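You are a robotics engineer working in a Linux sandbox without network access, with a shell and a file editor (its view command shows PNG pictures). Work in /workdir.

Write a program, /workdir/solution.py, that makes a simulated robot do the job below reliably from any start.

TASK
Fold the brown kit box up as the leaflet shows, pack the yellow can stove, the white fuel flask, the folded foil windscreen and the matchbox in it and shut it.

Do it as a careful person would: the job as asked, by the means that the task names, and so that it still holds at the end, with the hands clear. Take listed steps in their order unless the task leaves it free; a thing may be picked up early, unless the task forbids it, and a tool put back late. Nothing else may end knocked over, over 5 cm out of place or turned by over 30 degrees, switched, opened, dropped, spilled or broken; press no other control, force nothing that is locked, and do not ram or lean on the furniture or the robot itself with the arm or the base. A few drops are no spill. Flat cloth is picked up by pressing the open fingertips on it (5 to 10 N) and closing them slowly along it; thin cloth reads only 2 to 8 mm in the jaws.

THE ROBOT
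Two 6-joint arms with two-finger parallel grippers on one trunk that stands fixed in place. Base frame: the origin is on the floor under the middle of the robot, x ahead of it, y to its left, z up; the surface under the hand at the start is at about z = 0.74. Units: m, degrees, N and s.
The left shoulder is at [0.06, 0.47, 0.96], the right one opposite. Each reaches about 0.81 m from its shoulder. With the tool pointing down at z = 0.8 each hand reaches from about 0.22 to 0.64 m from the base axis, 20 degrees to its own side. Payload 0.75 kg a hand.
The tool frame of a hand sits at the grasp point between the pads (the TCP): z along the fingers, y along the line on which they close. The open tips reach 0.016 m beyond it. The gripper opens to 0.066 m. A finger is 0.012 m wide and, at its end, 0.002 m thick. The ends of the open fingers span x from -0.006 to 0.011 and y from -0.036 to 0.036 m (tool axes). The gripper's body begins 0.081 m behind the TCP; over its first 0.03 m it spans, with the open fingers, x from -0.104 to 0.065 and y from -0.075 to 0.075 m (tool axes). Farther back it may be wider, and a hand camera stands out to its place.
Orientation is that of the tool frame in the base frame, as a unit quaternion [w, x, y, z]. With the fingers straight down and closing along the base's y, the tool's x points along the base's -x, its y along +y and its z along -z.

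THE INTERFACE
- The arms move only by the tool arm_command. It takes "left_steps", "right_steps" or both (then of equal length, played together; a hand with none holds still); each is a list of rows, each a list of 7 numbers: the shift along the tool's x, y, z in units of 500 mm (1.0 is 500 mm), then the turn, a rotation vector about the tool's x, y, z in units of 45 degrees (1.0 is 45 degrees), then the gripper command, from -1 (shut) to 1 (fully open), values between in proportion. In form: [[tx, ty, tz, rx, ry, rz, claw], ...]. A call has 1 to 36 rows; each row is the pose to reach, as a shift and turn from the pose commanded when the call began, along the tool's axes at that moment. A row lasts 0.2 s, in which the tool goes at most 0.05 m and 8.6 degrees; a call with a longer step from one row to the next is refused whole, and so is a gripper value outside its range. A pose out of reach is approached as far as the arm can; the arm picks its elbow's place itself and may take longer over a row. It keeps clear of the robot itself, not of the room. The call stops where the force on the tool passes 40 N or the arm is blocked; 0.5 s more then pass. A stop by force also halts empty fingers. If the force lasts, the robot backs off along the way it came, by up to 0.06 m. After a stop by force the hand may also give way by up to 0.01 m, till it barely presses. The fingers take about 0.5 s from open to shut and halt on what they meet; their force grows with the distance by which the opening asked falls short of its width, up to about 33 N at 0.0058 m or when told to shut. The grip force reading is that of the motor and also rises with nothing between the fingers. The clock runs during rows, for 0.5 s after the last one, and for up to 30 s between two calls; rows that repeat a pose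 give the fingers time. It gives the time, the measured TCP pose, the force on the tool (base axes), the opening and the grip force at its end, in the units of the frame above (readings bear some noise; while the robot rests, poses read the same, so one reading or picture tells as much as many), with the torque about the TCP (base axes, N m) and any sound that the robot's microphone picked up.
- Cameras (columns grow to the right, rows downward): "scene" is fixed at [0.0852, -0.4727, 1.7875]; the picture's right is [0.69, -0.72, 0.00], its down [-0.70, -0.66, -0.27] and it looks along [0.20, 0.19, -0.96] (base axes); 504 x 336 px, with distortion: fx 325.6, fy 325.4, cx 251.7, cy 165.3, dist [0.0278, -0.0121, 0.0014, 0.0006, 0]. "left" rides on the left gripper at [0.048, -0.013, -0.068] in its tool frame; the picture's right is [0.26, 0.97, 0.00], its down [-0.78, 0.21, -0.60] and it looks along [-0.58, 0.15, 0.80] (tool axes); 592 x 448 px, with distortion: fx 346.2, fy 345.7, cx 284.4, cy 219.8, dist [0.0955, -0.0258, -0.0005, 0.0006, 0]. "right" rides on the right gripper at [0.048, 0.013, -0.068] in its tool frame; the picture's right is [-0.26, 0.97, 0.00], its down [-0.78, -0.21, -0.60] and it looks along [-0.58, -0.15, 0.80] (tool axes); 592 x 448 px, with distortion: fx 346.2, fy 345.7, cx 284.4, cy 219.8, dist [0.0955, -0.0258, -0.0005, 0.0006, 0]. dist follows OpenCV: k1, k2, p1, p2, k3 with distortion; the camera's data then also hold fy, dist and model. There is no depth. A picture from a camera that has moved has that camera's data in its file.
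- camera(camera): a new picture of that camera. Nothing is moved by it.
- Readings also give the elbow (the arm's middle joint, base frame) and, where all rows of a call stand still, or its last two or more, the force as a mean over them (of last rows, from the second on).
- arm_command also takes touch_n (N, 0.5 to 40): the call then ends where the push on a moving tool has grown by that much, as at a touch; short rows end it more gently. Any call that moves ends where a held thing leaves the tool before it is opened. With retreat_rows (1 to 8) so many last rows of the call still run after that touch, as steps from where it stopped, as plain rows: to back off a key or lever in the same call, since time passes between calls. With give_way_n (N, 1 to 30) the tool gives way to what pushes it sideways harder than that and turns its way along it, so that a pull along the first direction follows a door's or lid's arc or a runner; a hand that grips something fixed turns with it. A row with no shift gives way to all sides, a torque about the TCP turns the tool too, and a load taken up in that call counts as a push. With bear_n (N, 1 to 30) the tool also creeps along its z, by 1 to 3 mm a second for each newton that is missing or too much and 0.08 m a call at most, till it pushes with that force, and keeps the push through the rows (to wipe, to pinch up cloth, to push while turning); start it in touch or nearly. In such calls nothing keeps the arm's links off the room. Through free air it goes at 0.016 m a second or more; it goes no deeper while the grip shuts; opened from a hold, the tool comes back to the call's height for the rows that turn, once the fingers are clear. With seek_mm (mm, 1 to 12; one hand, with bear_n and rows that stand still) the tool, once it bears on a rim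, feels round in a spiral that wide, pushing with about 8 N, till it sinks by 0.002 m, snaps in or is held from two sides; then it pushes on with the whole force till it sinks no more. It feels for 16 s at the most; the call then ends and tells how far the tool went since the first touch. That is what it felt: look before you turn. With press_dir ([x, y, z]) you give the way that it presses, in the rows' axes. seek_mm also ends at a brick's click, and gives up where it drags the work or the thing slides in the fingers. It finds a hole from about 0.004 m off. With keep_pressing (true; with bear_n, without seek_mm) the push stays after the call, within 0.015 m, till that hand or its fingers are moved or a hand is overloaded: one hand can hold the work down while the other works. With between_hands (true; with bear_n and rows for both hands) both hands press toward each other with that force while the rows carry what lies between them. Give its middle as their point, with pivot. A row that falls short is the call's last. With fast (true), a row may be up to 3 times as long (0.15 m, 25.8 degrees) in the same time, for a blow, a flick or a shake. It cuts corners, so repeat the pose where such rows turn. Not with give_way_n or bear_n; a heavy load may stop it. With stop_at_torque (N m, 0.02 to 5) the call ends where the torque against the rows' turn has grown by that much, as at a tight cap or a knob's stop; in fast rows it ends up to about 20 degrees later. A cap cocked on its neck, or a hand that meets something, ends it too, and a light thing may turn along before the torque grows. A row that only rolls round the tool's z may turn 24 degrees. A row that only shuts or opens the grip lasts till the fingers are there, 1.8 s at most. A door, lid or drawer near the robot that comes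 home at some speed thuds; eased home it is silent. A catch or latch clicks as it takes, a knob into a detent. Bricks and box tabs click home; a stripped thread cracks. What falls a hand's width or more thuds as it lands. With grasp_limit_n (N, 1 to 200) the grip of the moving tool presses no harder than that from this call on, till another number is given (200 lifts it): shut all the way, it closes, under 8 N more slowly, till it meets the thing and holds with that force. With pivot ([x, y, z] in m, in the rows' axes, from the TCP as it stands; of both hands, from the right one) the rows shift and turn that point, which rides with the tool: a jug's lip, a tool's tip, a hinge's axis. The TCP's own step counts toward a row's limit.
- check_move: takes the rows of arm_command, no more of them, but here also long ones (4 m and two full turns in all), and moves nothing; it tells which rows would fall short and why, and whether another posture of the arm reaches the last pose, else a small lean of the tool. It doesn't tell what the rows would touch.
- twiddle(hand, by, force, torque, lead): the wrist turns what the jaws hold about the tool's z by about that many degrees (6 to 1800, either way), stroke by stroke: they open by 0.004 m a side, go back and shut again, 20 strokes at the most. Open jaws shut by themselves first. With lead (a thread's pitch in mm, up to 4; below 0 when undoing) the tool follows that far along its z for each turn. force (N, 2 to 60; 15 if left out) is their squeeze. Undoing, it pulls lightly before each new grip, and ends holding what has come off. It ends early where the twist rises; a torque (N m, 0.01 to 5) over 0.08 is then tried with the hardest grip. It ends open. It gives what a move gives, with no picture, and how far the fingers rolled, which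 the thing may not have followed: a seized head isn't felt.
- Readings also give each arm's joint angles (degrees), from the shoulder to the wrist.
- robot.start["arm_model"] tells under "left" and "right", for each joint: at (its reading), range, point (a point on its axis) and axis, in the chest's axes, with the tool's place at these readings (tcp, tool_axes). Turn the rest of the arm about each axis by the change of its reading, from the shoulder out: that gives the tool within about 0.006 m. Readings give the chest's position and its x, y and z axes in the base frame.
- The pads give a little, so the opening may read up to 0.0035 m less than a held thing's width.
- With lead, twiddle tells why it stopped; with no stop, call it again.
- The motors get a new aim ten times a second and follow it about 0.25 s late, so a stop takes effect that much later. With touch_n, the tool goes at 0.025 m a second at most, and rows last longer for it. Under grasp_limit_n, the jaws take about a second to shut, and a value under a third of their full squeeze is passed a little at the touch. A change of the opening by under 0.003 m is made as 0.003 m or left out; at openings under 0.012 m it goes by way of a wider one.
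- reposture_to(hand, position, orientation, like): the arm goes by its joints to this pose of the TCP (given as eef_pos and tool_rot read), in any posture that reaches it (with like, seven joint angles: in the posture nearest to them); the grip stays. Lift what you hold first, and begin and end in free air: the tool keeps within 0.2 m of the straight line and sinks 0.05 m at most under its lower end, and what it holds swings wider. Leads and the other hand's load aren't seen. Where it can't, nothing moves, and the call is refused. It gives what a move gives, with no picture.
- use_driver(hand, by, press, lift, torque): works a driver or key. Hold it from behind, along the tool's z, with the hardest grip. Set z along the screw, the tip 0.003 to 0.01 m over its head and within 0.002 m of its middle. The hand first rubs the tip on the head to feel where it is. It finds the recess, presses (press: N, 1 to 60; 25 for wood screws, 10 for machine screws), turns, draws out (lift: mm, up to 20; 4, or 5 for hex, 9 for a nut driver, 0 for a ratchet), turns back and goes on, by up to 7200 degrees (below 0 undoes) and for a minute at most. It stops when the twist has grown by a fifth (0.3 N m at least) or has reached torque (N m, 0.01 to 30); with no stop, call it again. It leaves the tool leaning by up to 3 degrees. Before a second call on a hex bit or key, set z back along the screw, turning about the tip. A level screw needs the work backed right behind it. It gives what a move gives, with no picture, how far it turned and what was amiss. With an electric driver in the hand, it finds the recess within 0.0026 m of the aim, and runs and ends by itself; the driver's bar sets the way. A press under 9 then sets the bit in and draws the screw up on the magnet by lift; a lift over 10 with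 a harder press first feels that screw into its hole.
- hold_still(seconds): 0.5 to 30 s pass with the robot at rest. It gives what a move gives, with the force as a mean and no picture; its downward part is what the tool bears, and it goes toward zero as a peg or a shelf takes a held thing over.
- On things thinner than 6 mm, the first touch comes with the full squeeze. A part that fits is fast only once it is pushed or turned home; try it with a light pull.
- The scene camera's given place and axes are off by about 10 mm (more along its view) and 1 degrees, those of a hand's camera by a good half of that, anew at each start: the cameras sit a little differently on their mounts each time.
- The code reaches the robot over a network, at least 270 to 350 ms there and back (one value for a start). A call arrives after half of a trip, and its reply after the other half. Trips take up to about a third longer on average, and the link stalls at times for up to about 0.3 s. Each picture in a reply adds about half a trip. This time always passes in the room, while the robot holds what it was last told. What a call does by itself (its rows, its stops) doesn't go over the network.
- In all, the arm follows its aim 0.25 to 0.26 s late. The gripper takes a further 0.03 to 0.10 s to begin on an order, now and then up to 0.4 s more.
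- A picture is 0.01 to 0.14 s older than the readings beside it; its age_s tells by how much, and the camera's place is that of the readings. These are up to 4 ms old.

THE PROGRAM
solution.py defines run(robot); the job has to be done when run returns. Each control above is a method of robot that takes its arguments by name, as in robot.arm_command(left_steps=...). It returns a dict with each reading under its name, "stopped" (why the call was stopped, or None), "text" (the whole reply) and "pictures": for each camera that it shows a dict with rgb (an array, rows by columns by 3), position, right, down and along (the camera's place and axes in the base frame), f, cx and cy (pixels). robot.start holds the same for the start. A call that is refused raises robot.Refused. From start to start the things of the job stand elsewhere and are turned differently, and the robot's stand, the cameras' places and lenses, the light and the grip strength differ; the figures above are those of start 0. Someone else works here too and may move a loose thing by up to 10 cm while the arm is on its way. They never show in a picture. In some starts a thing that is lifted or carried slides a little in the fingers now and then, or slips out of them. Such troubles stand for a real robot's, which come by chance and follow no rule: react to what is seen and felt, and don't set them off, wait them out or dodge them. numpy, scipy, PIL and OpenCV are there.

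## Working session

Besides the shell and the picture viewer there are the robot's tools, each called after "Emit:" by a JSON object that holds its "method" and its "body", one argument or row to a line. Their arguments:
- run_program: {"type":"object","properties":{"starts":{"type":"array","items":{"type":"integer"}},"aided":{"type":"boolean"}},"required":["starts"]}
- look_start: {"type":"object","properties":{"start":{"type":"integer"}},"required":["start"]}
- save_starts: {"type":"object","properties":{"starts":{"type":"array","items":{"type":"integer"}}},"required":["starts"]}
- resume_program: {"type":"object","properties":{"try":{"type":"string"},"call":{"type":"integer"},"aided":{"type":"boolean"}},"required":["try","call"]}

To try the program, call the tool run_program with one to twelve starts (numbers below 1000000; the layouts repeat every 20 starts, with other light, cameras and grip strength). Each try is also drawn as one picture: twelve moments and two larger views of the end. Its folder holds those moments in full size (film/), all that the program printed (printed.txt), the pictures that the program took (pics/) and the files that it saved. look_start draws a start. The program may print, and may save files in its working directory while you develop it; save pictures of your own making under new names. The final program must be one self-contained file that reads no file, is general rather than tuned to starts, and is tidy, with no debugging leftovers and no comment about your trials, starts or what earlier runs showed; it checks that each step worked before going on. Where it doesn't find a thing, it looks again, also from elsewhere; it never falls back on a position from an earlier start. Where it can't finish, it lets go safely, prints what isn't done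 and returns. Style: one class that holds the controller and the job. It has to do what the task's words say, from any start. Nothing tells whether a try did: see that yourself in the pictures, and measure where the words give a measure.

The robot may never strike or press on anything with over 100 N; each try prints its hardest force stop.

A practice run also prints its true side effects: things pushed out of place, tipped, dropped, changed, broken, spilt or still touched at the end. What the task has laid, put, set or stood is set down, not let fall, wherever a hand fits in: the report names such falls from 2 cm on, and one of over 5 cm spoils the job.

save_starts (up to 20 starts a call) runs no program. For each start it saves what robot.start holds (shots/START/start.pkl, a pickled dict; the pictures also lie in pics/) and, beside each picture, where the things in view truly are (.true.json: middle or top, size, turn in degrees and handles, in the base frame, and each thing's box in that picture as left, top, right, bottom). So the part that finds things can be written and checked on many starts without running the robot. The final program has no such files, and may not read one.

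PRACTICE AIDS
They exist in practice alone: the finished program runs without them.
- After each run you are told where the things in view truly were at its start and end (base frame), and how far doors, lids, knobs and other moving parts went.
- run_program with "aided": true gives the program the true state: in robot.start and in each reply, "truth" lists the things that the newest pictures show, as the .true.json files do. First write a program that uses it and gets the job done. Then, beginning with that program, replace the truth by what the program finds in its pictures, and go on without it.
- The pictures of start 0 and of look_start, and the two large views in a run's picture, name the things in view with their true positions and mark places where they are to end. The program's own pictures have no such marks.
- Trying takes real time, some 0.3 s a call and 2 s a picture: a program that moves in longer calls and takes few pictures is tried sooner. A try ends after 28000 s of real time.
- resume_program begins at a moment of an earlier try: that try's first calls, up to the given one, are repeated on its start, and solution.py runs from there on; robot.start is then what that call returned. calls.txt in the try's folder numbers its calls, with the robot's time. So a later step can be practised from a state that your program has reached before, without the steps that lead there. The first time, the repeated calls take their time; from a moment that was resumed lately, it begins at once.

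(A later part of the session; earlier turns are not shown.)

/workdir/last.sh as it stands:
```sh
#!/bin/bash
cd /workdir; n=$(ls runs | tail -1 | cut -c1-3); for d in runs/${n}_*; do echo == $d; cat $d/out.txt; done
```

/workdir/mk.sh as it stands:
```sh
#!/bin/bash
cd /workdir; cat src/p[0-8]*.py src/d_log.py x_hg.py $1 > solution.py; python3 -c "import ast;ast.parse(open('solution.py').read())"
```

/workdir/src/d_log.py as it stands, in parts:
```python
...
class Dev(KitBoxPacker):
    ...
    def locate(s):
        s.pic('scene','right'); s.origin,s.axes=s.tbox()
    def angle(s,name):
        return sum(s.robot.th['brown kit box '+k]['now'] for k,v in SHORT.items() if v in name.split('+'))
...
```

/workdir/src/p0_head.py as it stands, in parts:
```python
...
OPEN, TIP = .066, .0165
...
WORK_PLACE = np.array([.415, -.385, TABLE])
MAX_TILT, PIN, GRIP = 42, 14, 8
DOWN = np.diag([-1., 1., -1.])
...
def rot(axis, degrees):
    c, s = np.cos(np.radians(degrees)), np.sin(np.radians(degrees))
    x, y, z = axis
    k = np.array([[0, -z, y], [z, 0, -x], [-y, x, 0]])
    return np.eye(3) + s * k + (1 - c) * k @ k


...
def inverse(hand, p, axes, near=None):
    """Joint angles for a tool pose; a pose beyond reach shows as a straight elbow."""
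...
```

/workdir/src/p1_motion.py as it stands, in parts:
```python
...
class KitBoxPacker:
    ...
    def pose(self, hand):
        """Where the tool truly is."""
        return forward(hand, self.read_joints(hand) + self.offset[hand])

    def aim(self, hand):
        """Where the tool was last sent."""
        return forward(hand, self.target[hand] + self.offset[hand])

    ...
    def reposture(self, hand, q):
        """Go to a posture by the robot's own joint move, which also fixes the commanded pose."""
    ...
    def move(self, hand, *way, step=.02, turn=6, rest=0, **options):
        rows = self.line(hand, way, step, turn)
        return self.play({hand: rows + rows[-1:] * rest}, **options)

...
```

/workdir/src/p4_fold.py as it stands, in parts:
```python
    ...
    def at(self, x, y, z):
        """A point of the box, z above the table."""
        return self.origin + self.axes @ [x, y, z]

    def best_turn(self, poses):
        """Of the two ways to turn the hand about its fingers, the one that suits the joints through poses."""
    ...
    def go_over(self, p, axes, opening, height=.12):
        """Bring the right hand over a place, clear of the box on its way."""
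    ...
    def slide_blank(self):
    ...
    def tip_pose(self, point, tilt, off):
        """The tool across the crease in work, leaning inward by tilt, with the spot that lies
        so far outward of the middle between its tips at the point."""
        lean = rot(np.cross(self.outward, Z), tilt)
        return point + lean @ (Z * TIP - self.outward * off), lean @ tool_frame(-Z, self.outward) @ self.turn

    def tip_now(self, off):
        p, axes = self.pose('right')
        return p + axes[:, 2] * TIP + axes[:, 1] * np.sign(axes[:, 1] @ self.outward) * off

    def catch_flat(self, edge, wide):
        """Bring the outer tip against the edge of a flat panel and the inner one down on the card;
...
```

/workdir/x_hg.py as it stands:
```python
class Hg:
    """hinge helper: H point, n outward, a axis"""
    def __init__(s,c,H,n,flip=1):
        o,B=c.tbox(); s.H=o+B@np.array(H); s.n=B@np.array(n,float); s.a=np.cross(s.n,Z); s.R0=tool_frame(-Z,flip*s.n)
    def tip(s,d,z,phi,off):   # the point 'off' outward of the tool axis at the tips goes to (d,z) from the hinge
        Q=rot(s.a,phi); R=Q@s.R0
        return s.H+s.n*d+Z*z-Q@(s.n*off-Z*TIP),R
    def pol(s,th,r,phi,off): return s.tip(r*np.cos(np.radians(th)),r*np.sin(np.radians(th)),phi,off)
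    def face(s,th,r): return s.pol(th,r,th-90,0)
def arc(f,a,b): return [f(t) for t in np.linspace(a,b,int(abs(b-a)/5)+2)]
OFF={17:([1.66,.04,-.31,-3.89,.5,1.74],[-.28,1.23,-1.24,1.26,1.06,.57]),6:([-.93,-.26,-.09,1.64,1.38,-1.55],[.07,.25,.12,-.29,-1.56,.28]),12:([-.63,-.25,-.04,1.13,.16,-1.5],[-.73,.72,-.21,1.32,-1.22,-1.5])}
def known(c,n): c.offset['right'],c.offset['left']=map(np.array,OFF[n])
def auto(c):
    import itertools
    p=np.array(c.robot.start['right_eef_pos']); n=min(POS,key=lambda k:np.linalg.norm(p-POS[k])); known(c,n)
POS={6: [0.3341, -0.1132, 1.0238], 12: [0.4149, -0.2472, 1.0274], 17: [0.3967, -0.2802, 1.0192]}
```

Emit:
{"method": "run_program", "body": {
  "starts": [12],
  "aided": true
}}

```text
start 12: the program ran to its end; ended at 144 s after 92 calls; force stops 1, the hardest at 45 N; side effects: kit box left side is still touched; picture: runs/028_start12/film.png
truly, at the start (base frame, m): brown kit box middle [0.474, -0.259, 0.741], turned 157.0 degrees; yellow can stove middle [0.599, 0.075, 0.772], turned -105.0 degrees; brown kit box inside top [0.473, -0.261, 0.743], turned 157.0 degrees; white fuel flask middle [0.501, 0.06, 0.761], turned -105.0 degrees; folded foil windscreen middle [0.419, 0.083, 0.758], turned -105.0 degrees; matchbox middle [0.576, -0.007, 0.757], turned -15.0 degrees; brown kit box right side middle [0.36, -0.212, 0.741], turned to 0.0 degrees (shut 90.0, open 0.0); brown kit box back wall middle [0.426, -0.373, 0.741], turned to -0.0 degrees (shut 90.0, open 0.0); brown kit box right back ear middle [0.313, -0.325, 0.741], turned to 0.0 degrees (shut 90.0, open 0.0); brown kit box front wall middle [0.521, -0.146, 0.741], turned to -0.0 degrees (shut 90.0, open 0.0); brown kit box right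 front ear middle [0.408, -0.099, 0.741], turned to -0.0 degrees (shut 90.0, open 0.0); kit goods board middle [0.506, 0.059, 0.75], turned -105.0 degrees; brown kit box wall top middle [0.533, -0.118, 0.741], turned to -0.0 degrees (shut 90.0, open 0.0); brown kit box left side middle [0.587, -0.307, 0.741], turned to 0.0 degrees (shut 90.0, open 0.0); brown kit box inner wall middle [0.544, -0.091, 0.741], turned to -0.0 degrees (shut 90.0, open 0.0); brown kit box left back ear middle [0.539, -0.42, 0.741], turned to 0.0 degrees (shut 90.0, open 0.0)
truly, at the end (base frame, m): brown kit box middle [0.421, -0.386, 0.743], turned 166.0 degrees; yellow can stove middle [0.599, 0.075, 0.772], turned -105.0 degrees; brown kit box inside top [0.421, -0.388, 0.744], turned 166.0 degrees; white fuel flask middle [0.501, 0.06, 0.761], turned -105.0 degrees; folded foil windscreen middle [0.419, 0.083, 0.758], turned -105.0 degrees; matchbox middle [0.576, -0.007, 0.757], turned -15.0 degrees; brown kit box left side middle [0.541, -0.415, 0.741], turned to 0.6 degrees (shut 90.0, open 0.0); brown kit box left front ear middle [0.57, -0.296, 0.742], turned to 0.5 degrees (shut 90.0, open 0.0); brown kit box front wall middle [0.45, -0.266, 0.743], turned to 0.1 degrees (shut 90.0, open 0.0); brown kit box left back ear middle [0.512, -0.534, 0.742], turned to 0.4 degrees (shut 90.0, open 0.0); brown kit box wall top middle [0.457, -0.237, 0.743], turned to 0.0 degrees (shut 90.0, open 0.0); brown kit box inner wall middle [0.464, -0.208, 0.743], turned to -0.0 degrees (shut 90.0, open 0.0); brown kit box back wall middle [0.393, -0.506, 0.743], turned to 0.2 degrees (shut 90.0, open 0.0); box leaflet middle [0.767, -0.417, 0.873], turned -100.0 degrees; brown kit box right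 side middle [0.302, -0.357, 0.744], turned to 0.0 degrees (shut 90.0, open 0.0); brown kit box right front ear middle [0.331, -0.238, 0.744], turned to 0.0 degrees (shut 90.0, open 0.0)
truly, parts that move: brown kit box right side turns from 90 (shut) to 0 (open) degrees: 0 at the start, 0 to 0 on the way, 0 at the end; brown kit box back wall turns from 90 (shut) to 0 (open) degrees: -0 at the start, -0 to 0.2 on the way, 0.2 at the end; brown kit box right back ear turns from 90 (shut) to 0 (open) degrees: 0 at the start, 0 to 0.1 on the way, 0.1 at the end; brown kit box front wall turns from 90 (shut) to 0 (open) degrees: -0 at the start, -0 to 0.1 on the way, 0.1 at the end; brown kit box right front ear turns from 90 (shut) to 0 (open) degrees: -0 at the start, -0 to -0 on the way, 0 at the end; brown kit box wall top turns from 90 (shut) to 0 (open) degrees: -0 at the start, -0 to -0 on the way, 0 at the end; brown kit box left side turns from 90 (shut) to 0 (open) degrees: 0 at the start, 0 to 21.6 on the way, 0.6 at the end; brown kit box inner wall turns from 90 (shut) to 0 (open) degrees: -0 at the start, -0 to -0 on the way, -0 at the end
```

```bash
cd /workdir; ./last.sh
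```

```text
== runs/028_start12
#10 slid t15 r e[-0.8 10.5 -0.5] F[7 6 8] w65.1/0 box[438 -363 742]-16/0  
#18 slid t28 r e[0.2 9.0 -0.2] F[5 7 11] w65.1/0 box[431 -381 741]-14/0  
#26 slid t41 r e[1.8 5.1 0.3] F[8 5 7] w65.4/0 box[428 -384 741]-13/0  
#34 slid t54 r e[0.6 2.1 -0.3] F[8 3 5] w65.7/0 box[425 -387 741]-13/0  
SL 6 tilt -2.5 q-0.8 F22 h1.2 w62.1/6 q-0.9 F21 h10.1 w61.5/7 10.0 
6.5 6.1 th10.3 up-0.78 y29.3 tw0.1 ln-0.0 q-0.9 F20 h10.5 w61.5/7 12.9
7.0 6.7 th10.9 up-0.85 y29.3 tw0.2 ln0.3 q-0.9 F21 h11.0 w61.5/7 13.1
7.5 6.9 th11.3 up-0.99 y27.9 tw0.2 ln-0.0 q-0.9 F21 h11.4 w61.5/7 13.0
8.0 7.5 th12.0 up-0.90 y28.0 tw0.2 ln0.3 q-0.9 F20 h12.1 w61.5/7 13.9
8.5 8.2 th12.6 up-0.76 y28.2 tw0.2 ln0.2 q-0.9 F21 h12.7 w61.5/7 15.3
9.0 8.6 th13.1 up-0.82 y28.1 tw0.3 ln0.1 q-0.9 F21 h13.2 w61.5/7 13.3
9.5 9.1 th13.6 up-0.81 y28.1 tw0.4 ln0.1 q-0.9 F20 h13.6 w61.2/7 12.8
10.0 9.3 th14.2 up-1.01 y27.9 tw0.4 ln-0.0 q-0.9 F20 h14.0 w61.2/7 14.0
10.5 10.2 th15.1 up-0.94 y27.8 tw0.4 ln0.0 q-0.9 F21 h14.9 w61.2/6 15.2
11.0 10.5 th15.3 up-0.79 y27.8 tw0.4 ln0.2 q-0.8 F21 h15.2 w61.2/6 14.7
11.5 11.2 th16.1 up-0.85 y27.6 tw0.5 ln0.0 q-0.6 F18 h15.9 w61.2/8 12.2
12.0 11.4 th16.4 up-0.81 y27.6 tw0.4 ln0.2 q-0.8 F19 h16.2 w61.2/8 15.0
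12.5 12.0 th16.4 up-0.34 y27.6 tw0.8 ln0.1 q-0.8 F20 h17.0 w60.6/7 11.7
13.0 12.5 th17.1 up-0.40 y27.6 tw0.8 ln0.0 q-0.8 F20 h17.6 w60.6/6 15.0
13.5 13.2 th17.8 up-0.39 y27.6 tw0.7 ln0.1 q-0.6 F20 h18.2 w60.6/7 9.3
14.0 13.5 th18.0 up-0.34 y27.6 tw0.8 ln0.3 q-0.8 F20 h18.4 w60.6/7 13.1
14.5 13.8 th18.6 up-0.48 y27.5 tw0.8 ln-0.0 q-0.8 F20 h18.8 w60.3/8 13.4
15.0 14.8 th19.4 up-0.36 y27.3 tw0.8 ln0.2 q-0.8 F20 h19.7 w60.3/7 14.0
15.5 14.7 th19.5 up-0.47 y27.3 tw0.8 ln0.2 q-0.8 F20 h19.6 w60.3/7 13.6
16.0 15.5 th20.3 up-0.37 y27.3 tw0.8 ln-0.0 q-0.7 F19 h20.5 w60.3/7 13.7
16.5 16.1 th20.9 up-0.57 y27.2 tw0.8 ln-0.1 q-0.8 F21 h20.9 w60.3/7 11.6
17.0 16.1 th20.9 up-0.48 y27.1 tw0.9 ln-0.1 q-0.8 F21 h21.0 w60.3/7 11.9
17.5 16.7 th21.6 up-0.54 y27.1 tw0.9 ln-0.2 q-0.8 F21 h21.6 w60.0/7 12.4
18.0 17.0 th7.0 up12.39 y27.4 tw0.8 ln-0.4 q-0.6 F23 h20.8 w52.5/0 7.3
18.5 17.0 th7.0 up12.41 y27.5 tw0.8 ln-0.5 q-0.6 F23 h20.8 w52.5/0 8.2
19.0 17.9 th7.0 up13.15 y27.4 tw0.9 ln-0.4 q-0.6 F20 h21.6 w52.5/0 9.3
19.5 17.8 th7.0 up13.08 y27.4 tw0.9 ln-0.4 q-0.5 F22 h21.6 w52.2/0 8.9
20.0 18.8 th7.0 up13.81 y27.0 tw1.0 ln-0.4 q-0.6 F23 h22.4 w52.2/0 8.1
20.5 19.5 th7.0 up14.37 y27.1 tw0.9 ln-0.8 q-0.7 F23 h22.9 w52.5/0 6.2
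21.0 19.7 th7.0 up14.55 y27.1 tw1.0 ln-0.6 q-0.6 F23 h23.2 w52.2/0 6.0
21.5 20.5 th7.0 up15.41 y27.2 tw1.0 ln-0.6 q-0.6 F24 h24.1 w52.2/0 6.9
22.0 20.8 th7.0 up15.67 y27.2 tw1.0 ln-0.6 q-0.5 F20 h24.3 w52.2/0 8.9
22.5 21.2 th7.0 up16.10 y27.1 tw1.0 ln-0.6 q-0.4 F21 h24.8 w52.2/0 6.0
23.0 22.1 th7.0 up16.85 y26.8 tw1.1 ln-0.5 q-0.5 F21 h25.6 w52.2/0 7.3
23.5 22.2 th7.0 up17.01 y26.7 tw1.1 ln-0.7 q-0.5 F21 h25.7 w52.2/0 8.0
24.0 23.1 th7.0 up17.79 y26.7 tw1.1 ln-0.5 q-0.5 F20 h26.6 w51.9/0 9.0
24.5 23.3 th7.0 up18.04 y26.8 tw1.1 ln-0.6 q-0.5 F23 h26.9 w52.2/0 5.9
```

```bash
cd /workdir; cat > e9.py <<'E'
def job(c):
    global PIN
    auto(c); h='right'
    c.reposture(h,inverse(h,np.array([.36,-.40,.95]),DOWN)); c.locate()
    c.tips=lambda t:None
    panels=[('SL',(.149,.03),X,.0525),('wL',(.1345,-.25),X,.0425),('fl',(0,-.3775),-Y,.0455)]
    V={1.66:[dict(flip=1),dict(twist=8),dict(lean=10)],-.93:[dict(shift=.003),dict(lean=-10),dict(lim=14)],-.63:[dict(lim=14),dict(shift=-.003),dict(twist=-8)]}[c.offset[h][0]]
    for (name,edge,outward,L),v in zip(panels,V):
        lim=v.get('lim',9); ins=.009; PIN=22
        c.locate(); c.slide_blank(); c.outward=c.axes@outward; wide=L+ins; edge=c.at(*edge,0)
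        c.turn=np.eye(3); c.turn=c.best_turn([c.tip_pose(edge,t,0) for t in range(0,43,6)])
        c.turn=c.turn@rot(Z,v.get('twist',0)+180*v.get('flip',0))@rot(Y,v.get('lean',0))
        c.go_over(*c.tip_pose(edge+c.outward*.007,0,wide/2),wide)
        tilt=c.catch_flat(edge,wide)
        c.move(h,(*c.tip_pose(c.pin,tilt,.0005-wide/2),wide-.007),grasp_limit_n=9,rest=3)
        q=lambda:f"q{c.reply['right_wrist_torque']@np.cross(c.outward,Z):.1f} F{c.reply['right_contact_force'][2]:.0f} h{c.tip_now(wide/2)[2]*1e3-740:.1f} w{c.reply['right_width']*1e3:.1f}/{c.reply['right_finger_force']:.0f}"
        print(name,v,f"tilt {tilt} y.out {c.pose(h)[1][:,1]@c.outward:.0f}",q(),end=' ',file=c.robot.out)
        for t in [0,4,8,12,16,20,24,28,32,36]:
            try: c.move(h,c.tip_pose(c.pin+c.outward*v.get('shift',0)*(1+t/8),t,.0005-wide/2),turn=.5 if t==0 else 2,rest=1,grasp_limit_n=lim)
            except Trouble: break
            print(f"{c.reply['right_width']*1e3:.1f}/{c.reply['right_finger_force']:.0f} {c.angle(name):.1f}",end=' | ',file=c.robot.out)
            if t>0 and c.angle(name)<t-2: break
        print(file=c.robot.out)
        c.move(h,(None,None,OPEN),(c.aim(h)[0]+Z*.05,None,None,np.zeros(3)))
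    c.robot.out.flush()
E
./mk.sh e9.py
```

```text
(no output)
```

Emit:
{"method": "run_program", "body": {
  "starts": [17,6,12],
  "aided": true
}}

```text
start 17: the program ran to its end; ended at 159 s after 88 calls; force stops 0; side effects: none; picture: runs/029_start17/film.png
truly, at the start (base frame, m): brown kit box middle [0.409, -0.329, 0.741], turned -179.0 degrees; yellow can stove middle [0.402, -0.044, 0.772], turned 110.0 degrees; brown kit box inside top [0.409, -0.331, 0.743], turned -179.0 degrees; white fuel flask middle [0.473, 0.025, 0.761], turned 110.0 degrees; folded foil windscreen middle [0.553, 0.054, 0.758], turned 110.0 degrees; matchbox middle [0.373, 0.036, 0.757], turned -160.0 degrees; brown kit box front wall middle [0.407, -0.206, 0.741], turned to -0.0 degrees (shut 90.0, open 0.0); brown kit box wall top middle [0.406, -0.176, 0.741], turned to -0.0 degrees (shut 90.0, open 0.0); brown kit box right side middle [0.286, -0.331, 0.741], turned to 0.0 degrees (shut 90.0, open 0.0); brown kit box inner wall middle [0.405, -0.146, 0.741], turned to -0.0 degrees (shut 90.0, open 0.0); brown kit box right front ear middle [0.284, -0.209, 0.741], turned to -0.0 degrees (shut 90.0, open 0.0); brown kit box left side middle [0.532, -0.326, 0.741], turned to 0.0 degrees (shut 90.0, open 0.0); brown kit box left front ear middle [0.53, -0.204, 0.741], turned to -0.0 degrees (shut 90.0, open 0.0); brown kit box back wall middle [0.412, -0.452, 0.741], turned to -0.0 degrees (shut 90.0, open 0.0); brown kit box right back ear middle [0.289, -0.454, 0.741], turned to 0.0 degrees (shut 90.0, open 0.0); brown kit box left back ear middle [0.535, -0.449, 0.741], turned to 0.0 degrees (shut 90.0, open 0.0)
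truly, at the end (base frame, m): brown kit box middle [0.41, -0.365, 0.741], turned 177.0 degrees; yellow can stove middle [0.402, -0.044, 0.772], turned 110.0 degrees; brown kit box inside top [0.41, -0.366, 0.743], turned 177.0 degrees; white fuel flask middle [0.473, 0.025, 0.761], turned 110.0 degrees; folded foil windscreen middle [0.553, 0.054, 0.758], turned 110.0 degrees; matchbox middle [0.373, 0.036, 0.757], turned -160.0 degrees; brown kit box lid flap middle [0.392, -0.719, 0.743], turned to 4.2 degrees (shut 90.0, open 0.0); brown kit box lid middle [0.398, -0.606, 0.741], turned to 0.0 degrees (shut 90.0, open 0.0); brown kit box right lid wing middle [0.285, -0.603, 0.742], turned to 0.0 degrees (shut 90.0, open 0.0); brown kit box left lid wing middle [0.51, -0.615, 0.742], turned to 0.1 degrees (shut 90.0, open 0.0); brown kit box back wall middle [0.404, -0.488, 0.741], turned to -0.0 degrees (shut 90.0, open 0.0); brown kit box right back ear middle [0.281, -0.481, 0.742], turned to 0.0 degrees (shut 90.0, open 0.0); brown kit box left back ear middle [0.527, -0.494, 0.742], turned to 0.0 degrees (shut 90.0, open 0.0); green camp t-shirt middle [0.661, -0.71, 0.775], its own corners (two of the hem, then the upper outer ends) [[0.742, -0.715, 0.742], [0.666, -0.733, 0.741], [0.645, -0.612, 0.741], [0.722, -0.783, 0.743]], the middle of its top edge [0.569, -0.658, 0.742], 17% lying open; kit goods board middle [0.468, 0.023, 0.75], turned 110.0 degrees; brown kit box right side middle [0.287, -0.358, 0.742], turned to 0.0 degrees (shut 90.0, open 0.0)
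truly, parts that move: brown kit box front wall turns from 90 (shut) to 0 (open) degrees: -0 at the start, -0 to 0.1 on the way, 0 at the end; brown kit box wall top turns from 90 (shut) to 0 (open) degrees: -0 at the start, -0 to -0 on the way, -0 at the end; brown kit box right side turns from 90 (shut) to 0 (open) degrees: 0 at the start, 0 to 0 on the way, 0 at the end; brown kit box inner wall turns from 90 (shut) to 0 (open) degrees: -0 at the start, -0 to -0 on the way, 0 at the end; brown kit box right front ear turns from 90 (shut) to 0 (open) degrees: -0 at the start, -0 to 0.1 on the way, 0.1 at the end; brown kit box left side turns from 90 (shut) to 0 (open) degrees: 0 at the start, 0 to 12.2 on the way, 0.4 at the end; brown kit box left front ear turns from 90 (shut) to 0 (open) degrees: -0 at the start, -0 to -0 on the way, -0 at the end; brown kit box back wall turns from 90 (shut) to 0 (open) degrees: -0 at the start, -0 to -0 on the way, -0 at the end

start 6: the program ran to its end; ended at 164 s after 97 calls; force stops 0; side effects: kit box lid is still touched; picture: runs/029_start6/film.png
truly, at the start (base frame, m): brown kit box middle [0.315, -0.181, 0.741], turned -174.0 degrees; yellow can stove middle [0.43, 0.078, 0.772], turned 160.0 degrees; brown kit box inside top [0.315, -0.183, 0.743], turned -174.0 degrees; white fuel flask middle [0.424, 0.177, 0.761], turned 160.0 degrees; folded foil windscreen middle [0.453, 0.256, 0.758], turned 160.0 degrees; matchbox middle [0.35, 0.108, 0.757], turned -110.0 degrees; kit goods board middle [0.422, 0.172, 0.75], turned 160.0 degrees; brown kit box front wall middle [0.302, -0.059, 0.741], turned to -0.0 degrees (shut 90.0, open 0.0); brown kit box wall top middle [0.298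, -0.029, 0.741], turned to -0.0 degrees (shut 90.0, open 0.0); brown kit box left side middle [0.438, -0.168, 0.741], turned to 0.0 degrees (shut 90.0, open 0.0); brown kit box left front ear middle [0.424, -0.046, 0.741], turned to -0.0 degrees (shut 90.0, open 0.0); brown kit box inner wall middle [0.295, 0.0, 0.741], turned to -0.0 degrees (shut 90.0, open 0.0); brown kit box right side middle [0.193, -0.195, 0.741], turned to 0.0 degrees (shut 90.0, open 0.0); brown kit box right front ear middle [0.179, -0.073, 0.741], turned to -0.0 degrees (shut 90.0, open 0.0); brown kit box back wall middle [0.329, -0.304, 0.741], turned to -0.0 degrees (shut 90.0, open 0.0); brown kit box left back ear middle [0.451, -0.29, 0.741], turned to 0.0 degrees (shut 90.0, open 0.0)
truly, at the end (base frame, m): brown kit box middle [0.406, -0.371, 0.742], turned 180.0 degrees; yellow can stove middle [0.43, 0.078, 0.772], turned 160.0 degrees; brown kit box inside top [0.406, -0.373, 0.743], turned 180.0 degrees; white fuel flask middle [0.424, 0.177, 0.761], turned 160.0 degrees; folded foil windscreen middle [0.453, 0.256, 0.758], turned 160.0 degrees; matchbox middle [0.35, 0.108, 0.757], turned -110.0 degrees; brown kit box lid flap middle [0.404, -0.726, 0.744], turned to 7.5 degrees (shut 90.0, open 0.0); brown kit box lid middle [0.405, -0.612, 0.741], turned to -0.0 degrees (shut 90.0, open 0.0); brown kit box left lid wing middle [0.518, -0.616, 0.745], turned to 8.5 degrees (shut 90.0, open 0.0); brown kit box right lid wing middle [0.292, -0.615, 0.742], turned to 0.0 degrees (shut 90.0, open 0.0); brown kit box back wall middle [0.406, -0.494, 0.742], turned to -0.0 degrees (shut 90.0, open 0.0); brown kit box left back ear middle [0.529, -0.494, 0.743], turned to 0.0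 degrees (shut 90.0, open 0.0); brown kit box right back ear middle [0.283, -0.493, 0.742], turned to 0.0 degrees (shut 90.0, open 0.0); kit goods board middle [0.422, 0.172, 0.75], turned 160.0 degrees; green camp t-shirt middle [0.661, -0.56, 0.775], its own corners (two of the hem, then the upper outer ends) [[0.742, -0.565, 0.742], [0.666, -0.583, 0.741], [0.645, -0.462, 0.741], [0.722, -0.633, 0.743]], the middle of its top edge [0.569, -0.508, 0.742], 17% lying open; brown kit box left side middle [0.53, -0.372, 0.743], turned to 4.0 degrees (shut 90.0, open 0.0)
truly, parts that move: brown kit box front wall turns from 90 (shut) to 0 (open) degrees: -0 at the start, -0 to -0 on the way, 0 at the end; brown kit box wall top turns from 90 (shut) to 0 (open) degrees: -0 at the start, -0 to -0 on the way, 0 at the end; brown kit box left side turns from 90 (shut) to 0 (open) degrees: 0 at the start, 0 to 18.7 on the way, 4 at the end; brown kit box left front ear turns from 90 (shut) to 0 (open) degrees: -0 at the start, -0 to -0 on the way, 0 at the end; brown kit box inner wall turns from 90 (shut) to 0 (open) degrees: -0 at the start, -0 to -0 on the way, 0 at the end; brown kit box right side turns from 90 (shut) to 0 (open) degrees: 0 at the start, 0 to 0.1 on the way, 0 at the end; brown kit box right front ear turns from 90 (shut) to 0 (open) degrees: -0 at the start, -0 to -0 on the way, 0 at the end; brown kit box back wall turns from 90 (shut) to 0 (open) degrees: -0 at the start, -0 to -0 on the way, -0 at the end

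start 12: the program ran to its end; ended at 282 s after 160 calls; force stops 0; side effects: none; picture: runs/029_start12/film.png
truly, at the start (base frame, m): brown kit box middle [0.474, -0.259, 0.741], turned 157.0 degrees; yellow can stove middle [0.599, 0.075, 0.772], turned -105.0 degrees; brown kit box inside top [0.473, -0.261, 0.743], turned 157.0 degrees; white fuel flask middle [0.501, 0.06, 0.761], turned -105.0 degrees; folded foil windscreen middle [0.419, 0.083, 0.758], turned -105.0 degrees; matchbox middle [0.576, -0.007, 0.757], turned -15.0 degrees; brown kit box right side middle [0.36, -0.212, 0.741], turned to 0.0 degrees (shut 90.0, open 0.0); brown kit box back wall middle [0.426, -0.373, 0.741], turned to -0.0 degrees (shut 90.0, open 0.0); brown kit box right back ear middle [0.313, -0.325, 0.741], turned to 0.0 degrees (shut 90.0, open 0.0); brown kit box front wall middle [0.521, -0.146, 0.741], turned to -0.0 degrees (shut 90.0, open 0.0); brown kit box right front ear middle [0.408, -0.099, 0.741], turned to -0.0 degrees (shut 90.0, open 0.0); kit goods board middle [0.506, 0.059, 0.75], turned -105.0 degrees; brown kit box wall top middle [0.533, -0.118, 0.741], turned to -0.0 degrees (shut 90.0, open 0.0); brown kit box left side middle [0.587, -0.307, 0.741], turned to 0.0 degrees (shut 90.0, open 0.0); brown kit box inner wall middle [0.544, -0.091, 0.741], turned to -0.0 degrees (shut 90.0, open 0.0); brown kit box left back ear middle [0.539, -0.42, 0.741], turned to 0.0 degrees (shut 90.0, open 0.0)
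truly, at the end (base frame, m): brown kit box middle [0.422, -0.371, 0.742], turned 168.0 degrees; yellow can stove middle [0.599, 0.075, 0.772], turned -105.0 degrees; brown kit box inside top [0.422, -0.373, 0.743], turned 168.0 degrees; white fuel flask middle [0.501, 0.06, 0.761], turned -105.0 degrees; folded foil windscreen middle [0.419, 0.083, 0.758], turned -105.0 degrees; matchbox middle [0.576, -0.007, 0.757], turned -15.0 degrees; brown kit box lid flap middle [0.349, -0.718, 0.742], turned to 0.1 degrees (shut 90.0, open 0.0); brown kit box lid middle [0.372, -0.607, 0.741], turned to 0.0 degrees (shut 90.0, open 0.0); brown kit box left lid wing middle [0.482, -0.634, 0.742], turned to 0.1 degrees (shut 90.0, open 0.0); brown kit box right lid wing middle [0.261, -0.588, 0.742], turned to 0.0 degrees (shut 90.0, open 0.0); brown kit box back wall middle [0.397, -0.492, 0.742], turned to -0.0 degrees (shut 90.0, open 0.0); brown kit box left back ear middle [0.517, -0.516, 0.742], turned to 0.1 degrees (shut 90.0, open 0.0); brown kit box right back ear middle [0.276, -0.466, 0.742], turned to 0.1 degrees (shut 90.0, open 0.0); kit goods board middle [0.506, 0.059, 0.75], turned -105.0 degrees; green camp t-shirt middle [0.711, -0.76, 0.775], its own corners (two of the hem, then the upper outer ends) [[0.792, -0.765, 0.742], [0.716, -0.783, 0.741], [0.695, -0.662, 0.741], [0.772, -0.833, 0.743]], the middle of its top edge [0.619, -0.707, 0.742], 17% lying open; brown kit box right side middle [0.301, -0.346, 0.742], turned to 0.1 degrees (shut 90.0, open 0.0)
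truly, parts that move: brown kit box right side turns from 90 (shut) to 0 (open) degrees: 0 at the start, 0 to 0.1 on the way, 0.1 at the end; brown kit box back wall turns from 90 (shut) to 0 (open) degrees: -0 at the start, -0.1 to -0 on the way, -0 at the end; brown kit box right back ear turns from 90 (shut) to 0 (open) degrees: 0 at the start, 0 to 0.1 on the way, 0.1 at the end; brown kit box front wall turns from 90 (shut) to 0 (open) degrees: -0 at the start, -0 to 0.1 on the way, 0.1 at the end; brown kit box right front ear turns from 90 (shut) to 0 (open) degrees: -0 at the start, -0 to 0.2 on the way, 0.2 at the end; brown kit box wall top turns from 90 (shut) to 0 (open) degrees: -0 at the start, -0 to -0 on the way, -0 at the end; brown kit box left side turns from 90 (shut) to 0 (open) degrees: 0 at the start, 0 to 12.1 on the way, 0.1 at the end; brown kit box inner wall turns from 90 (shut) to 0 (open) degrees: -0 at the start, -0 to -0 on the way, -0 at the end
```

```bash
cd /workdir; ./last.sh | grep -v slid
```

```text
== runs/029_start12
SL {'lim': 14} tilt -3.0 y.out -1 q-0.3 F19 h1.2 w60.9/7 60.6/13 3.3 | 60.6/12 8.0 | 60.3/12 12.1 | 54.0/0 0.1 | 
wL {'shift': -0.003} tilt -3.5 y.out 1 q-0.5 F19 h1.5 w50.4/7 50.1/8 4.1 | 49.8/7 8.4 | 49.5/7 12.2 | 44.7/0 0.0 | 
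fl {'twist': -8} tilt -2.5 y.out -1 q-0.7 F21 h1.5 w52.8/8 52.5/7 2.9 | 52.2/8 7.3 | 51.9/8 10.9 | 48.3/0 0.1 | 
== runs/029_start17
SL {'flip': 1} tilt -3.0 y.out 1 q-0.4 F19 h1.2 w61.2/9 61.2/8 3.2 | 61.0/8 7.7 | 60.7/7 12.2 | 56.1/0 0.3 | 
wL {'twist': 8} tilt -3.5 y.out 1 q-0.7 F21 h0.0 w49.9/8 49.9/7 3.6 | 49.7/7 8.0 | 49.5/6 11.9 | 44.4/0 0.1 | 
fl {'lean': 10} tilt -3.0 y.out -1 q-0.5 F18 h0.7 w53.1/8 52.9/8 3.1 | 52.9/7 7.6 | 52.7/6 12.2 | 52.2/9 16.3 | 52.0/9 20.2 | 48.1/0 4.2 | 
== runs/029_start6
SL {'shift': 0.003} tilt -2.0 y.out -1 q-0.6 F20 h2.0 w60.8/7 60.8/7 1.4 | 60.8/7 6.1 | 60.5/7 10.2 | 60.2/7 14.7 | 60.2/6 18.7 | 56.6/0 4.0 | 
wL {'lean': -10} tilt -2.5 y.out 1 q-0.4 F20 h3.9 w49.6/7 49.6/8 2.9 | 49.3/7 7.2 | 49.3/7 11.5 | 49.0/7 15.6 | 48.6/7 19.8 | 48.3/10 23.6 | 48.3/8 27.5 | 42.2/0 8.5 | 
fl {'lim': 14} tilt -3.0 y.out -1 q-0.3 F18 h1.2 w53.1/7 52.8/12 3.4 | 52.8/11 7.9 | 52.5/11 12.5 | 52.2/10 16.2 | 51.8/10 21.2 | 51.5/8 25.7 | 46.1/0 7.5 | 
```

```bash
cd /workdir; python3 - <<'E'
s=open('e9.py').read()
a=s.index("    panels="); b=s.index("        lim=v")
s=s[:a]+"""    panels=[('SR',(-.149,.03),-X,.0525),('wR',(-.1345,-.25),-X,.0425),('I+T',(0,.206),Y,.053),('SL',(.149,-.03),X,.0525),('wL',(.1345,-.25),X,.0425)]
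    for k,(name,edge,outward,L) in enumerate(panels):
        v={}
        if k==3: WORK_PLACE[0]=.32
"""+s[b:]
s=s.replace("PIN=22","PIN=14")
s=s.replace("c.move(h,(None,None,OPEN),(c.aim(h)[0]+Z*.05,None,None,np.zeros(3)))","c.move(h,(None,None,OPEN),(c.aim(h)[0]+Z*.05,None,None,np.zeros(3)),rest=1)")
open('e9.py','w').write(s)
E
./mk.sh e9.py
```

```text
(no output)
```

Emit:
{"method": "run_program", "body": {
  "starts": [17],
  "aided": true
}}

```text
start 17: the program ran to its end; ended at 366 s after 224 calls; force stops 7, the hardest at 56 N; side effects: none; picture: runs/030_start17/film.png
truly, at the start (base frame, m): brown kit box middle [0.409, -0.329, 0.741], turned -179.0 degrees; yellow can stove middle [0.402, -0.044, 0.772], turned 110.0 degrees; brown kit box inside top [0.409, -0.331, 0.743], turned -179.0 degrees; white fuel flask middle [0.473, 0.025, 0.761], turned 110.0 degrees; folded foil windscreen middle [0.553, 0.054, 0.758], turned 110.0 degrees; matchbox middle [0.373, 0.036, 0.757], turned -160.0 degrees; brown kit box front wall middle [0.407, -0.206, 0.741], turned to -0.0 degrees (shut 90.0, open 0.0); brown kit box wall top middle [0.406, -0.176, 0.741], turned to -0.0 degrees (shut 90.0, open 0.0); brown kit box right side middle [0.286, -0.331, 0.741], turned to 0.0 degrees (shut 90.0, open 0.0); brown kit box inner wall middle [0.405, -0.146, 0.741], turned to -0.0 degrees (shut 90.0, open 0.0); brown kit box right front ear middle [0.284, -0.209, 0.741], turned to -0.0 degrees (shut 90.0, open 0.0); brown kit box left side middle [0.532, -0.326, 0.741], turned to 0.0 degrees (shut 90.0, open 0.0); brown kit box left front ear middle [0.53, -0.204, 0.741], turned to -0.0 degrees (shut 90.0, open 0.0); brown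 kit box back wall middle [0.412, -0.452, 0.741], turned to -0.0 degrees (shut 90.0, open 0.0); brown kit box right back ear middle [0.289, -0.454, 0.741], turned to 0.0 degrees (shut 90.0, open 0.0); brown kit box left back ear middle [0.535, -0.449, 0.741], turned to 0.0 degrees (shut 90.0, open 0.0)
truly, at the end (base frame, m): brown kit box middle [0.31, -0.381, 0.742], turned -177.0 degrees; yellow can stove middle [0.402, -0.044, 0.772], turned 110.0 degrees; brown kit box inside top [0.31, -0.382, 0.743], turned -177.0 degrees; white fuel flask middle [0.473, 0.025, 0.761], turned 110.0 degrees; folded foil windscreen middle [0.553, 0.054, 0.758], turned 110.0 degrees; matchbox middle [0.373, 0.036, 0.757], turned -160.0 degrees; brown kit box left lid wing middle [0.437, -0.618, 0.742], turned to 0.0 degrees (shut 90.0, open 0.0); brown kit box lid middle [0.324, -0.622, 0.741], turned to 0.0 degrees (shut 90.0, open 0.0); brown kit box left back ear middle [0.44, -0.496, 0.742], turned to 0.1 degrees (shut 90.0, open 0.0); brown kit box lid flap middle [0.331, -0.735, 0.742], turned to 0.1 degrees (shut 90.0, open 0.0); brown kit box back wall middle [0.317, -0.504, 0.742], turned to -0.0 degrees (shut 90.0, open 0.0); green camp t-shirt middle [0.661, -0.71, 0.775], its own corners (two of the hem, then the upper outer ends) [[0.742, -0.715, 0.742], [0.666, -0.733, 0.741], [0.645, -0.612, 0.741], [0.722, -0.783, 0.743]], the middle of its top edge [0.57, -0.657, 0.742], 17% lying open; brown kit box right lid wing middle [0.212, -0.632, 0.748], turned to 17.6 degrees (shut 90.0, open 0.0); brown kit box left side middle [0.433, -0.373, 0.742], turned to 0.1 degrees (shut 90.0, open 0.0); brown kit box right back ear middle [0.195, -0.51, 0.75], turned to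 0.0 degrees (shut 90.0, open 0.0); brown kit box right side middle [0.188, -0.388, 0.75], turned to 18.1 degrees (shut 90.0, open 0.0)
truly, parts that move: brown kit box front wall turns from 90 (shut) to 0 (open) degrees: -0 at the start, -0 to 0.1 on the way, 0 at the end; brown kit box wall top turns from 90 (shut) to 0 (open) degrees: -0 at the start, -0 to 24.8 on the way, 6.3 at the end; brown kit box right side turns from 90 (shut) to 0 (open) degrees: 0 at the start, 0 to 43.4 on the way, 18.1 at the end; brown kit box inner wall turns from 90 (shut) to 0 (open) degrees: -0 at the start, -1.3 to 14.7 on the way, -1.2 at the end; brown kit box right front ear turns from 90 (shut) to 0 (open) degrees: -0 at the start, -0 to -0 on the way, -0 at the end; brown kit box left side turns from 90 (shut) to 0 (open) degrees: 0 at the start, 0 to 12.9 on the way, 0.1 at the end; brown kit box left front ear turns from 90 (shut) to 0 (open) degrees: -0 at the start, -0 to -0 on the way, 0 at the end; brown kit box back wall turns from 90 (shut) to 0 (open) degrees: -0 at the start, -0.1 to -0 on the way, -0 at the end
```

```bash
cd /workdir; ./last.sh | grep -v slid
```

```text
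== runs/030_start17
SR {} tilt -2.0 y.out 1 q-0.7 F21 h0.7 w61.0/7 61.0/7 2.8 | 60.7/6 7.2 | 60.5/6 12.1 | 60.0/9 16.5 | 59.8/8 20.9 | 59.6/7 25.1 | 59.1/6 29.9 | 58.7/9 34.1 | 58.2/7 38.9 | 57.5/8 43.4 | 
wR {} tilt -3.0 y.out 1 q-0.6 F20 h0.2 w49.9/7 49.9/7 3.2 | 49.9/6 7.5 | 49.7/5 12.1 | 49.2/9 16.1 | 49.0/7 20.6 | 48.8/7 24.9 | 48.3/6 29.3 | 48.1/9 33.7 | 47.6/8 37.8 | 47.1/7 42.6 | 
I+T {} tilt -2.0 y.out 1 q-0.3 F10 h2.2 w61.2/8 61.2/8 2.0 | 61.2/8 6.8 | 61.0/7 11.4 | 60.7/6 15.6 | 60.5/6 19.9 | 60.0/9 24.2 | 59.1/5 28.4 | 57.0/6 31.8 | 56.8/5 35.6 | 56.8/4 39.5 | 
SL {} tilt -3.0 y.out -1 q-0.5 F12 h0.7 w62.1/8 61.9/8 3.4 | 61.9/8 8.1 | 61.4/7 12.9 | 55.4/0 0.1 | 
wL {} tilt -3.0 y.out 1 q-0.5 F13 h0.3 w50.1/8 50.1/7 3.6 | 49.9/7 8.1 | 49.9/6 12.7 | 43.7/0 0.0 | 
```

```bash
cd /workdir; cat > e9.py <<'E'
def job(c):
    global PIN
    auto(c); h='right'
    c.reposture(h,inverse(h,np.array([.36,-.40,.95]),DOWN)); c.locate()
    c.tips=lambda t:None
    panels=[('SL',(.149,.03),X,.0525),('wL',(.1345,-.25),X,.0425),('fl',(0,-.3775),-Y,.0455)]
    V=[dict(osc=1),dict(lean=25),dict(fast=1)]
    for (name,edge,outward,L),v in zip(panels,V):
        lim=9; ins=.009; PIN=18
        c.locate(); c.slide_blank(); c.outward=c.axes@outward; wide=L+ins; edge=c.at(*edge,0)
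        c.turn=np.eye(3); c.turn=c.best_turn([c.tip_pose(edge,t,0) for t in range(0,43,6)])
        c.turn=c.turn@rot(Y,v.get('lean',0))
        c.go_over(*c.tip_pose(edge+c.outward*.007,0,wide/2),wide)
        tilt=c.catch_flat(edge+Z*.006*np.sin(np.radians(abs(v.get('lean',0)))),wide)
        c.move(h,(*c.tip_pose(c.pin,tilt,.0005-wide/2),wide-.007),grasp_limit_n=9,rest=3)
        q=lambda:f"q{c.reply['right_wrist_torque']@np.cross(c.outward,Z):.1f} F{c.reply['right_contact_force'][2]:.0f} h{c.tip_now(wide/2)[2]*1e3-740:.1f} w{c.reply['right_width']*1e3:.1f}/{c.reply['right_finger_force']:.0f}"
        print(name,v,f"tilt {tilt}",q(),end=' ',file=c.robot.out)
        P=lambda t:c.tip_pose(c.pin,t,.0005-wide/2)
        def rep(tag): print(f"{tag}:{c.reply['right_width']*1e3:.1f}/{c.reply['right_finger_force']:.0f} {c.angle(name):.1f} F{np.round(c.reply['right_contact_force']).astype(int)}",end=' | ',file=c.robot.out)
        c.move(h,P(0),turn=.5)
        if 'osc' in v:
            for k in range(4): c.move(h,P(7),P(2),P(7),P(2),P(7),turn=2,rest=1); rep('osc')
            for t in (8,9,10,11,12,13,14,15,16,18,20,22,24):
                c.move(h,P(t),rest=1); rep(t)
                if c.angle(name)<t: break
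                c.reply=c.robot.hold_still(seconds=12); rep('h')
                if c.angle(name)<t: break
        elif 'fast' in v:
            c.move(h,P(4),turn=2); c.move(h,P(36),turn=8.1,rest=1); rep('fast')
        else:
          for t in [4,8,12,16,20,24,28,32,36]:
            c.move(h,P(t),turn=2,rest=1); rep(t)
            if c.angle(name)<t-2: break
        print(file=c.robot.out)
        c.move(h,(None,None,OPEN),(c.aim(h)[0]+Z*.05,None,None,np.zeros(3)),rest=1)
    c.robot.out.flush()
E
./mk.sh e9.py
```

```text
(no output)
```

Emit:
{"method": "run_program", "body": {
  "starts": [17],
  "aided": true
}}

```text
start 17: the program ran to its end; ended at 225 s after 98 calls; force stops 0; side effects: none; picture: runs/031_start17/film.png
truly, at the start (base frame, m): brown kit box middle [0.409, -0.329, 0.741], turned -179.0 degrees; yellow can stove middle [0.402, -0.044, 0.772], turned 110.0 degrees; brown kit box inside top [0.409, -0.331, 0.743], turned -179.0 degrees; white fuel flask middle [0.473, 0.025, 0.761], turned 110.0 degrees; folded foil windscreen middle [0.553, 0.054, 0.758], turned 110.0 degrees; matchbox middle [0.373, 0.036, 0.757], turned -160.0 degrees; brown kit box front wall middle [0.407, -0.206, 0.741], turned to -0.0 degrees (shut 90.0, open 0.0); brown kit box wall top middle [0.406, -0.176, 0.741], turned to -0.0 degrees (shut 90.0, open 0.0); brown kit box right side middle [0.286, -0.331, 0.741], turned to 0.0 degrees (shut 90.0, open 0.0); brown kit box inner wall middle [0.405, -0.146, 0.741], turned to -0.0 degrees (shut 90.0, open 0.0); brown kit box right front ear middle [0.284, -0.209, 0.741], turned to -0.0 degrees (shut 90.0, open 0.0); brown kit box left side middle [0.532, -0.326, 0.741], turned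 to 0.0 degrees (shut 90.0, open 0.0); brown kit box left front ear middle [0.53, -0.204, 0.741], turned to -0.0 degrees (shut 90.0, open 0.0); brown kit box back wall middle [0.412, -0.452, 0.741], turned to -0.0 degrees (shut 90.0, open 0.0); brown kit box right back ear middle [0.289, -0.454, 0.741], turned to 0.0 degrees (shut 90.0, open 0.0); brown kit box left back ear middle [0.535, -0.449, 0.741], turned to 0.0 degrees (shut 90.0, open 0.0)
truly, at the end (base frame, m): brown kit box middle [0.419, -0.371, 0.742], turned 177.0 degrees; yellow can stove middle [0.402, -0.044, 0.772], turned 110.0 degrees; brown kit box inside top [0.419, -0.373, 0.743], turned 177.0 degrees; white fuel flask middle [0.473, 0.025, 0.761], turned 110.0 degrees; folded foil windscreen middle [0.553, 0.054, 0.758], turned 110.0 degrees; matchbox middle [0.373, 0.036, 0.757], turned -160.0 degrees; brown kit box lid flap middle [0.401, -0.725, 0.742], turned to 0.1 degrees (shut 90.0, open 0.0); brown kit box lid middle [0.407, -0.612, 0.741], turned to -0.0 degrees (shut 90.0, open 0.0); brown kit box right lid wing middle [0.294, -0.61, 0.742], turned to 0.1 degrees (shut 90.0, open 0.0); brown kit box left lid wing middle [0.52, -0.621, 0.742], turned to 0.1 degrees (shut 90.0, open 0.0); brown kit box back wall middle [0.413, -0.494, 0.741], turned to -0.0 degrees (shut 90.0, open 0.0); brown kit box right back ear middle [0.29, -0.487, 0.742], turned to 0.0 degrees (shut 90.0, open 0.0); brown kit box left back ear middle [0.536, -0.499, 0.742], turned to 0.1 degrees (shut 90.0, open 0.0); green camp t-shirt middle [0.661, -0.71, 0.775], its own corners (two of the hem, then the upper outer ends) [[0.742, -0.715, 0.742], [0.666, -0.733, 0.741], [0.645, -0.612, 0.741], [0.722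, -0.783, 0.743]], the middle of its top edge [0.569, -0.657, 0.742], 17% lying open; kit goods board middle [0.468, 0.023, 0.75], turned 110.0 degrees; brown kit box right side middle [0.296, -0.365, 0.742], turned to 0.0 degrees (shut 90.0, open 0.0)
truly, parts that move: brown kit box front wall turns from 90 (shut) to 0 (open) degrees: -0 at the start, -0 to -0 on the way, 0 at the end; brown kit box wall top turns from 90 (shut) to 0 (open) degrees: -0 at the start, -0 to -0 on the way, -0 at the end; brown kit box right side turns from 90 (shut) to 0 (open) degrees: 0 at the start, 0 to 0 on the way, 0 at the end; brown kit box inner wall turns from 90 (shut) to 0 (open) degrees: -0 at the start, -0 to -0 on the way, -0 at the end; brown kit box right front ear turns from 90 (shut) to 0 (open) degrees: -0 at the start, -0 to -0 on the way, 0 at the end; brown kit box left side turns from 90 (shut) to 0 (open) degrees: 0 at the start, 0 to 14.2 on the way, 0.1 at the end; brown kit box left front ear turns from 90 (shut) to 0 (open) degrees: -0 at the start, -0 to -0 on the way, 0 at the end; brown kit box back wall turns from 90 (shut) to 0 (open) degrees: -0 at the start, -0 to -0 on the way, -0 at the end
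```

```bash
cd /workdir; ./last.sh | grep -v slid
```

```text
== runs/031_start17
SL {'osc': 1} tilt -3.0 q-0.6 F15 h0.8 w61.2/8 osc:60.7/6 11.3 F[11  2 14] | osc:60.7/7 11.2 F[12  2 14] | osc:60.3/9 10.3 F[ 9  2 14] | osc:60.3/10 10.3 F[10  1 14] | 8:60.3/9 11.2 F[10  3 15] | h:60.0/8 11.4 F[ 7  1 14] | 9:60.0/9 12.1 F[10  2 15] | h:60.0/8 12.2 F[ 7  1 14] | 10:59.8/8 13.3 F[ 9  2 15] | h:59.8/8 13.4 F[ 7  2 15] | 11:59.8/8 14.2 F[10  2 14] | h:59.8/7 14.2 F[ 8  1 14] | 12:56.6/0 0.1 F[ 8  1 15] | 
wL {'lean': 25} tilt -3.0 q-0.5 F16 h1.0 w51.1/8 4:50.8/7 7.8 F[ 9 -4 17] | 8:50.6/7 12.3 F[11 -4 15] | 12:43.9/0 0.0 F[ 6 -2 17] | 
fl {'fast': 1} tilt -3.0 q-0.6 F16 h0.3 w52.9/8 fast:48.5/0 0.0 F[ 2 -4 23] | 
```

```bash
cd /workdir; ls runs; for r in 007 011 012 013 014 015 016; do for d in runs/${r}_*; do echo == $d; cat $d/out.txt $d/printed.txt 2>/dev/null | grep -E "(SL|SR|wL|wR|fl|I)=[0-9]{2}" | cut -c1-170 | head -5; done; done
```

```text
002_start17
003_start17
004_start6
005_start12
005_start17
005_start6
006_start17
007_start17
008_start17
009_start17
010_start17
011_start12
012_start12
013_start12
014_start17
015_start17
016_start17
017_start17
018_start17
019_start17
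020_start17
021_start17
022_start17
023_start17
024_start17
025_start12
025_start6
026_start12
027_start12
028_start12
029_start12
029_start17
029_start6
030_start17
031_start17
== runs/007_start17
#10 th12 t16 r e[-3.7 -2.4 0.4] F[-14 -6 26] w54.1/7 box[409 -328 741]1/0 SR=16 
#11 th20 t18 r e[-3.1 -2.5 0.6] F[-12 -6 25] w53.6/8 box[409 -328 741]1/0 SR=24 
#12 th28 t19 r e[-2.7 -2.6 0.6] F[-13 -5 25] w53.1/9 box[409 -328 741]1/0 SR=33 
#13 th35 t21 r e[-2.6 -2.5 0.2] F[-12 -5 24] w52.7/8 box[409 -328 741]1/0 SR=39 
#16 open t28 r e[-4.4 -2.4 3.4] F[-11 -4 30] w61.9/0 box[411 -327 741]2/0 SR=16 
== runs/011_start12
#7 s1 t15 r e[2.8 -3.3 -9.5] F[-3 -1 5] w23.1/0 box[472 -259 741]-23/0 SR=11 
#8 open t17 r e[-4.1 1.5 -5.8] F[6 3 -5] w66.0/0 box[479 -260 742]-23/0 SR=11 
#9 back t20 r e[-1.0 -2.7 -4.7] F[2 4 -0] w66.0/0 box[479 -260 742]-23/0 SR=11 
#10 low t22 r e[-2.7 1.2 0.8] F[-8 -6 11] w33.3/0 box[479 -260 742]-23/0 SR=11 
#13 under t25 r e[-6.9 8.6 -0.5] F[-8 -2 9] w30.3/0 box[479 -260 742]-23/0 SR=11 
== runs/012_start12
#4 regrip t118 r e[0.1 2.4 8.3] F[5 4 0] w1.8/26 box[532 -273 742]-23/0 SR=65 
#5 fold120 t122 r e[3.9 3.8 13.4] F[-11 -4 3] w2.1/26 box[532 -268 743]-22/1 SR=116 
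#6 held t138 r e[4.7 3.8 13.3] F[-6 -2 2] w2.1/26 box[533 -268 743]-22/1 SR=116 
#8 rel t143 r e[1.2 4.4 9.2] F[-2 -1 1] w60.0/0 box[532 -270 742]-23/0 SR=68 
#10 regrip t147 r e[2.4 3.0 9.1] F[4 4 -1] w2.1/26 box[534 -271 742]-23/0 SR=67 
== runs/013_start12
#4 ready t133 r e[-0.5 -1.4 -5.8] F[-1 0 2] w65.7/0 box[536 -269 742]-22/0 SR=72 
#5 push80 t135 r e[-1.9 2.2 -3.6] F[-10 -5 2] w66.0/0 box[539 -270 742]-21/0 SR=77 
#6 push90 t136 r e[-2.5 2.1 -3.7] F[-10 -5 2] w66.0/1 box[545 -272 742]-21/0 SR=77 
#7 push100 t137 r e[-2.8 2.4 -3.7] F[-10 -4 2] w66.0/0 box[551 -273 742]-20/0 SR=78 
#8 push110 t138 r e[-3.1 1.6 -3.3] F[-10 -5 2] w66.0/0 box[556 -276 742]-19/0 SR=80 
== runs/014_start17
== runs/015_start17
#31  lift tilt8.7 tq0.66 t109 r e[-1.2 -0.6 0.9] F[8 -1 10] w62.8/9 box[360 -386 741]2/0 SL=14 
#52  lift tilt8.8 tq0.36 t151 r e[-0.8 -0.3 -0.2] F[9 1 14] w55.4/10 box[353 -387 741]2/0 SL=12 
== runs/016_start17
#116 to 30 tilt 24 w 58 t196 r e[-2.1 -1.6 0.0] F[-14 -2 26] w54.5/10 box[397 -386 741]1/0 SR=28  stops so far:1, the hardest at 42 N
#119 released t203 r e[-1.5 -0.7 -0.2] F[0 -1 -6] w64.6/0 box[398 -386 742]1/0 SR=11  stops so far:1, the hardest at 42 N
#145 to 31 tilt 21 w 61 t258 r e[-2.3 -2.8 -0.1] F[-15 -6 27] w57.7/9 box[398 -386 741]1/0 SR=30  stops so far:1, the hardest at 42 N
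#146 to 51 tilt 38 w 59 t260 r e[-2.5 -2.6 0.3] F[-16 -4 31] w55.2/12 box[398 -386 741]2/0 SR=49  stops so far:1, the hardest at 42 N
#149 released t274 r e[-1.3 -0.8 -0.2] F[-2 0 -6] w65.1/0 box[400 -386 742]2/0 SR=25  stops so far:1, the hardest at 42 N
```

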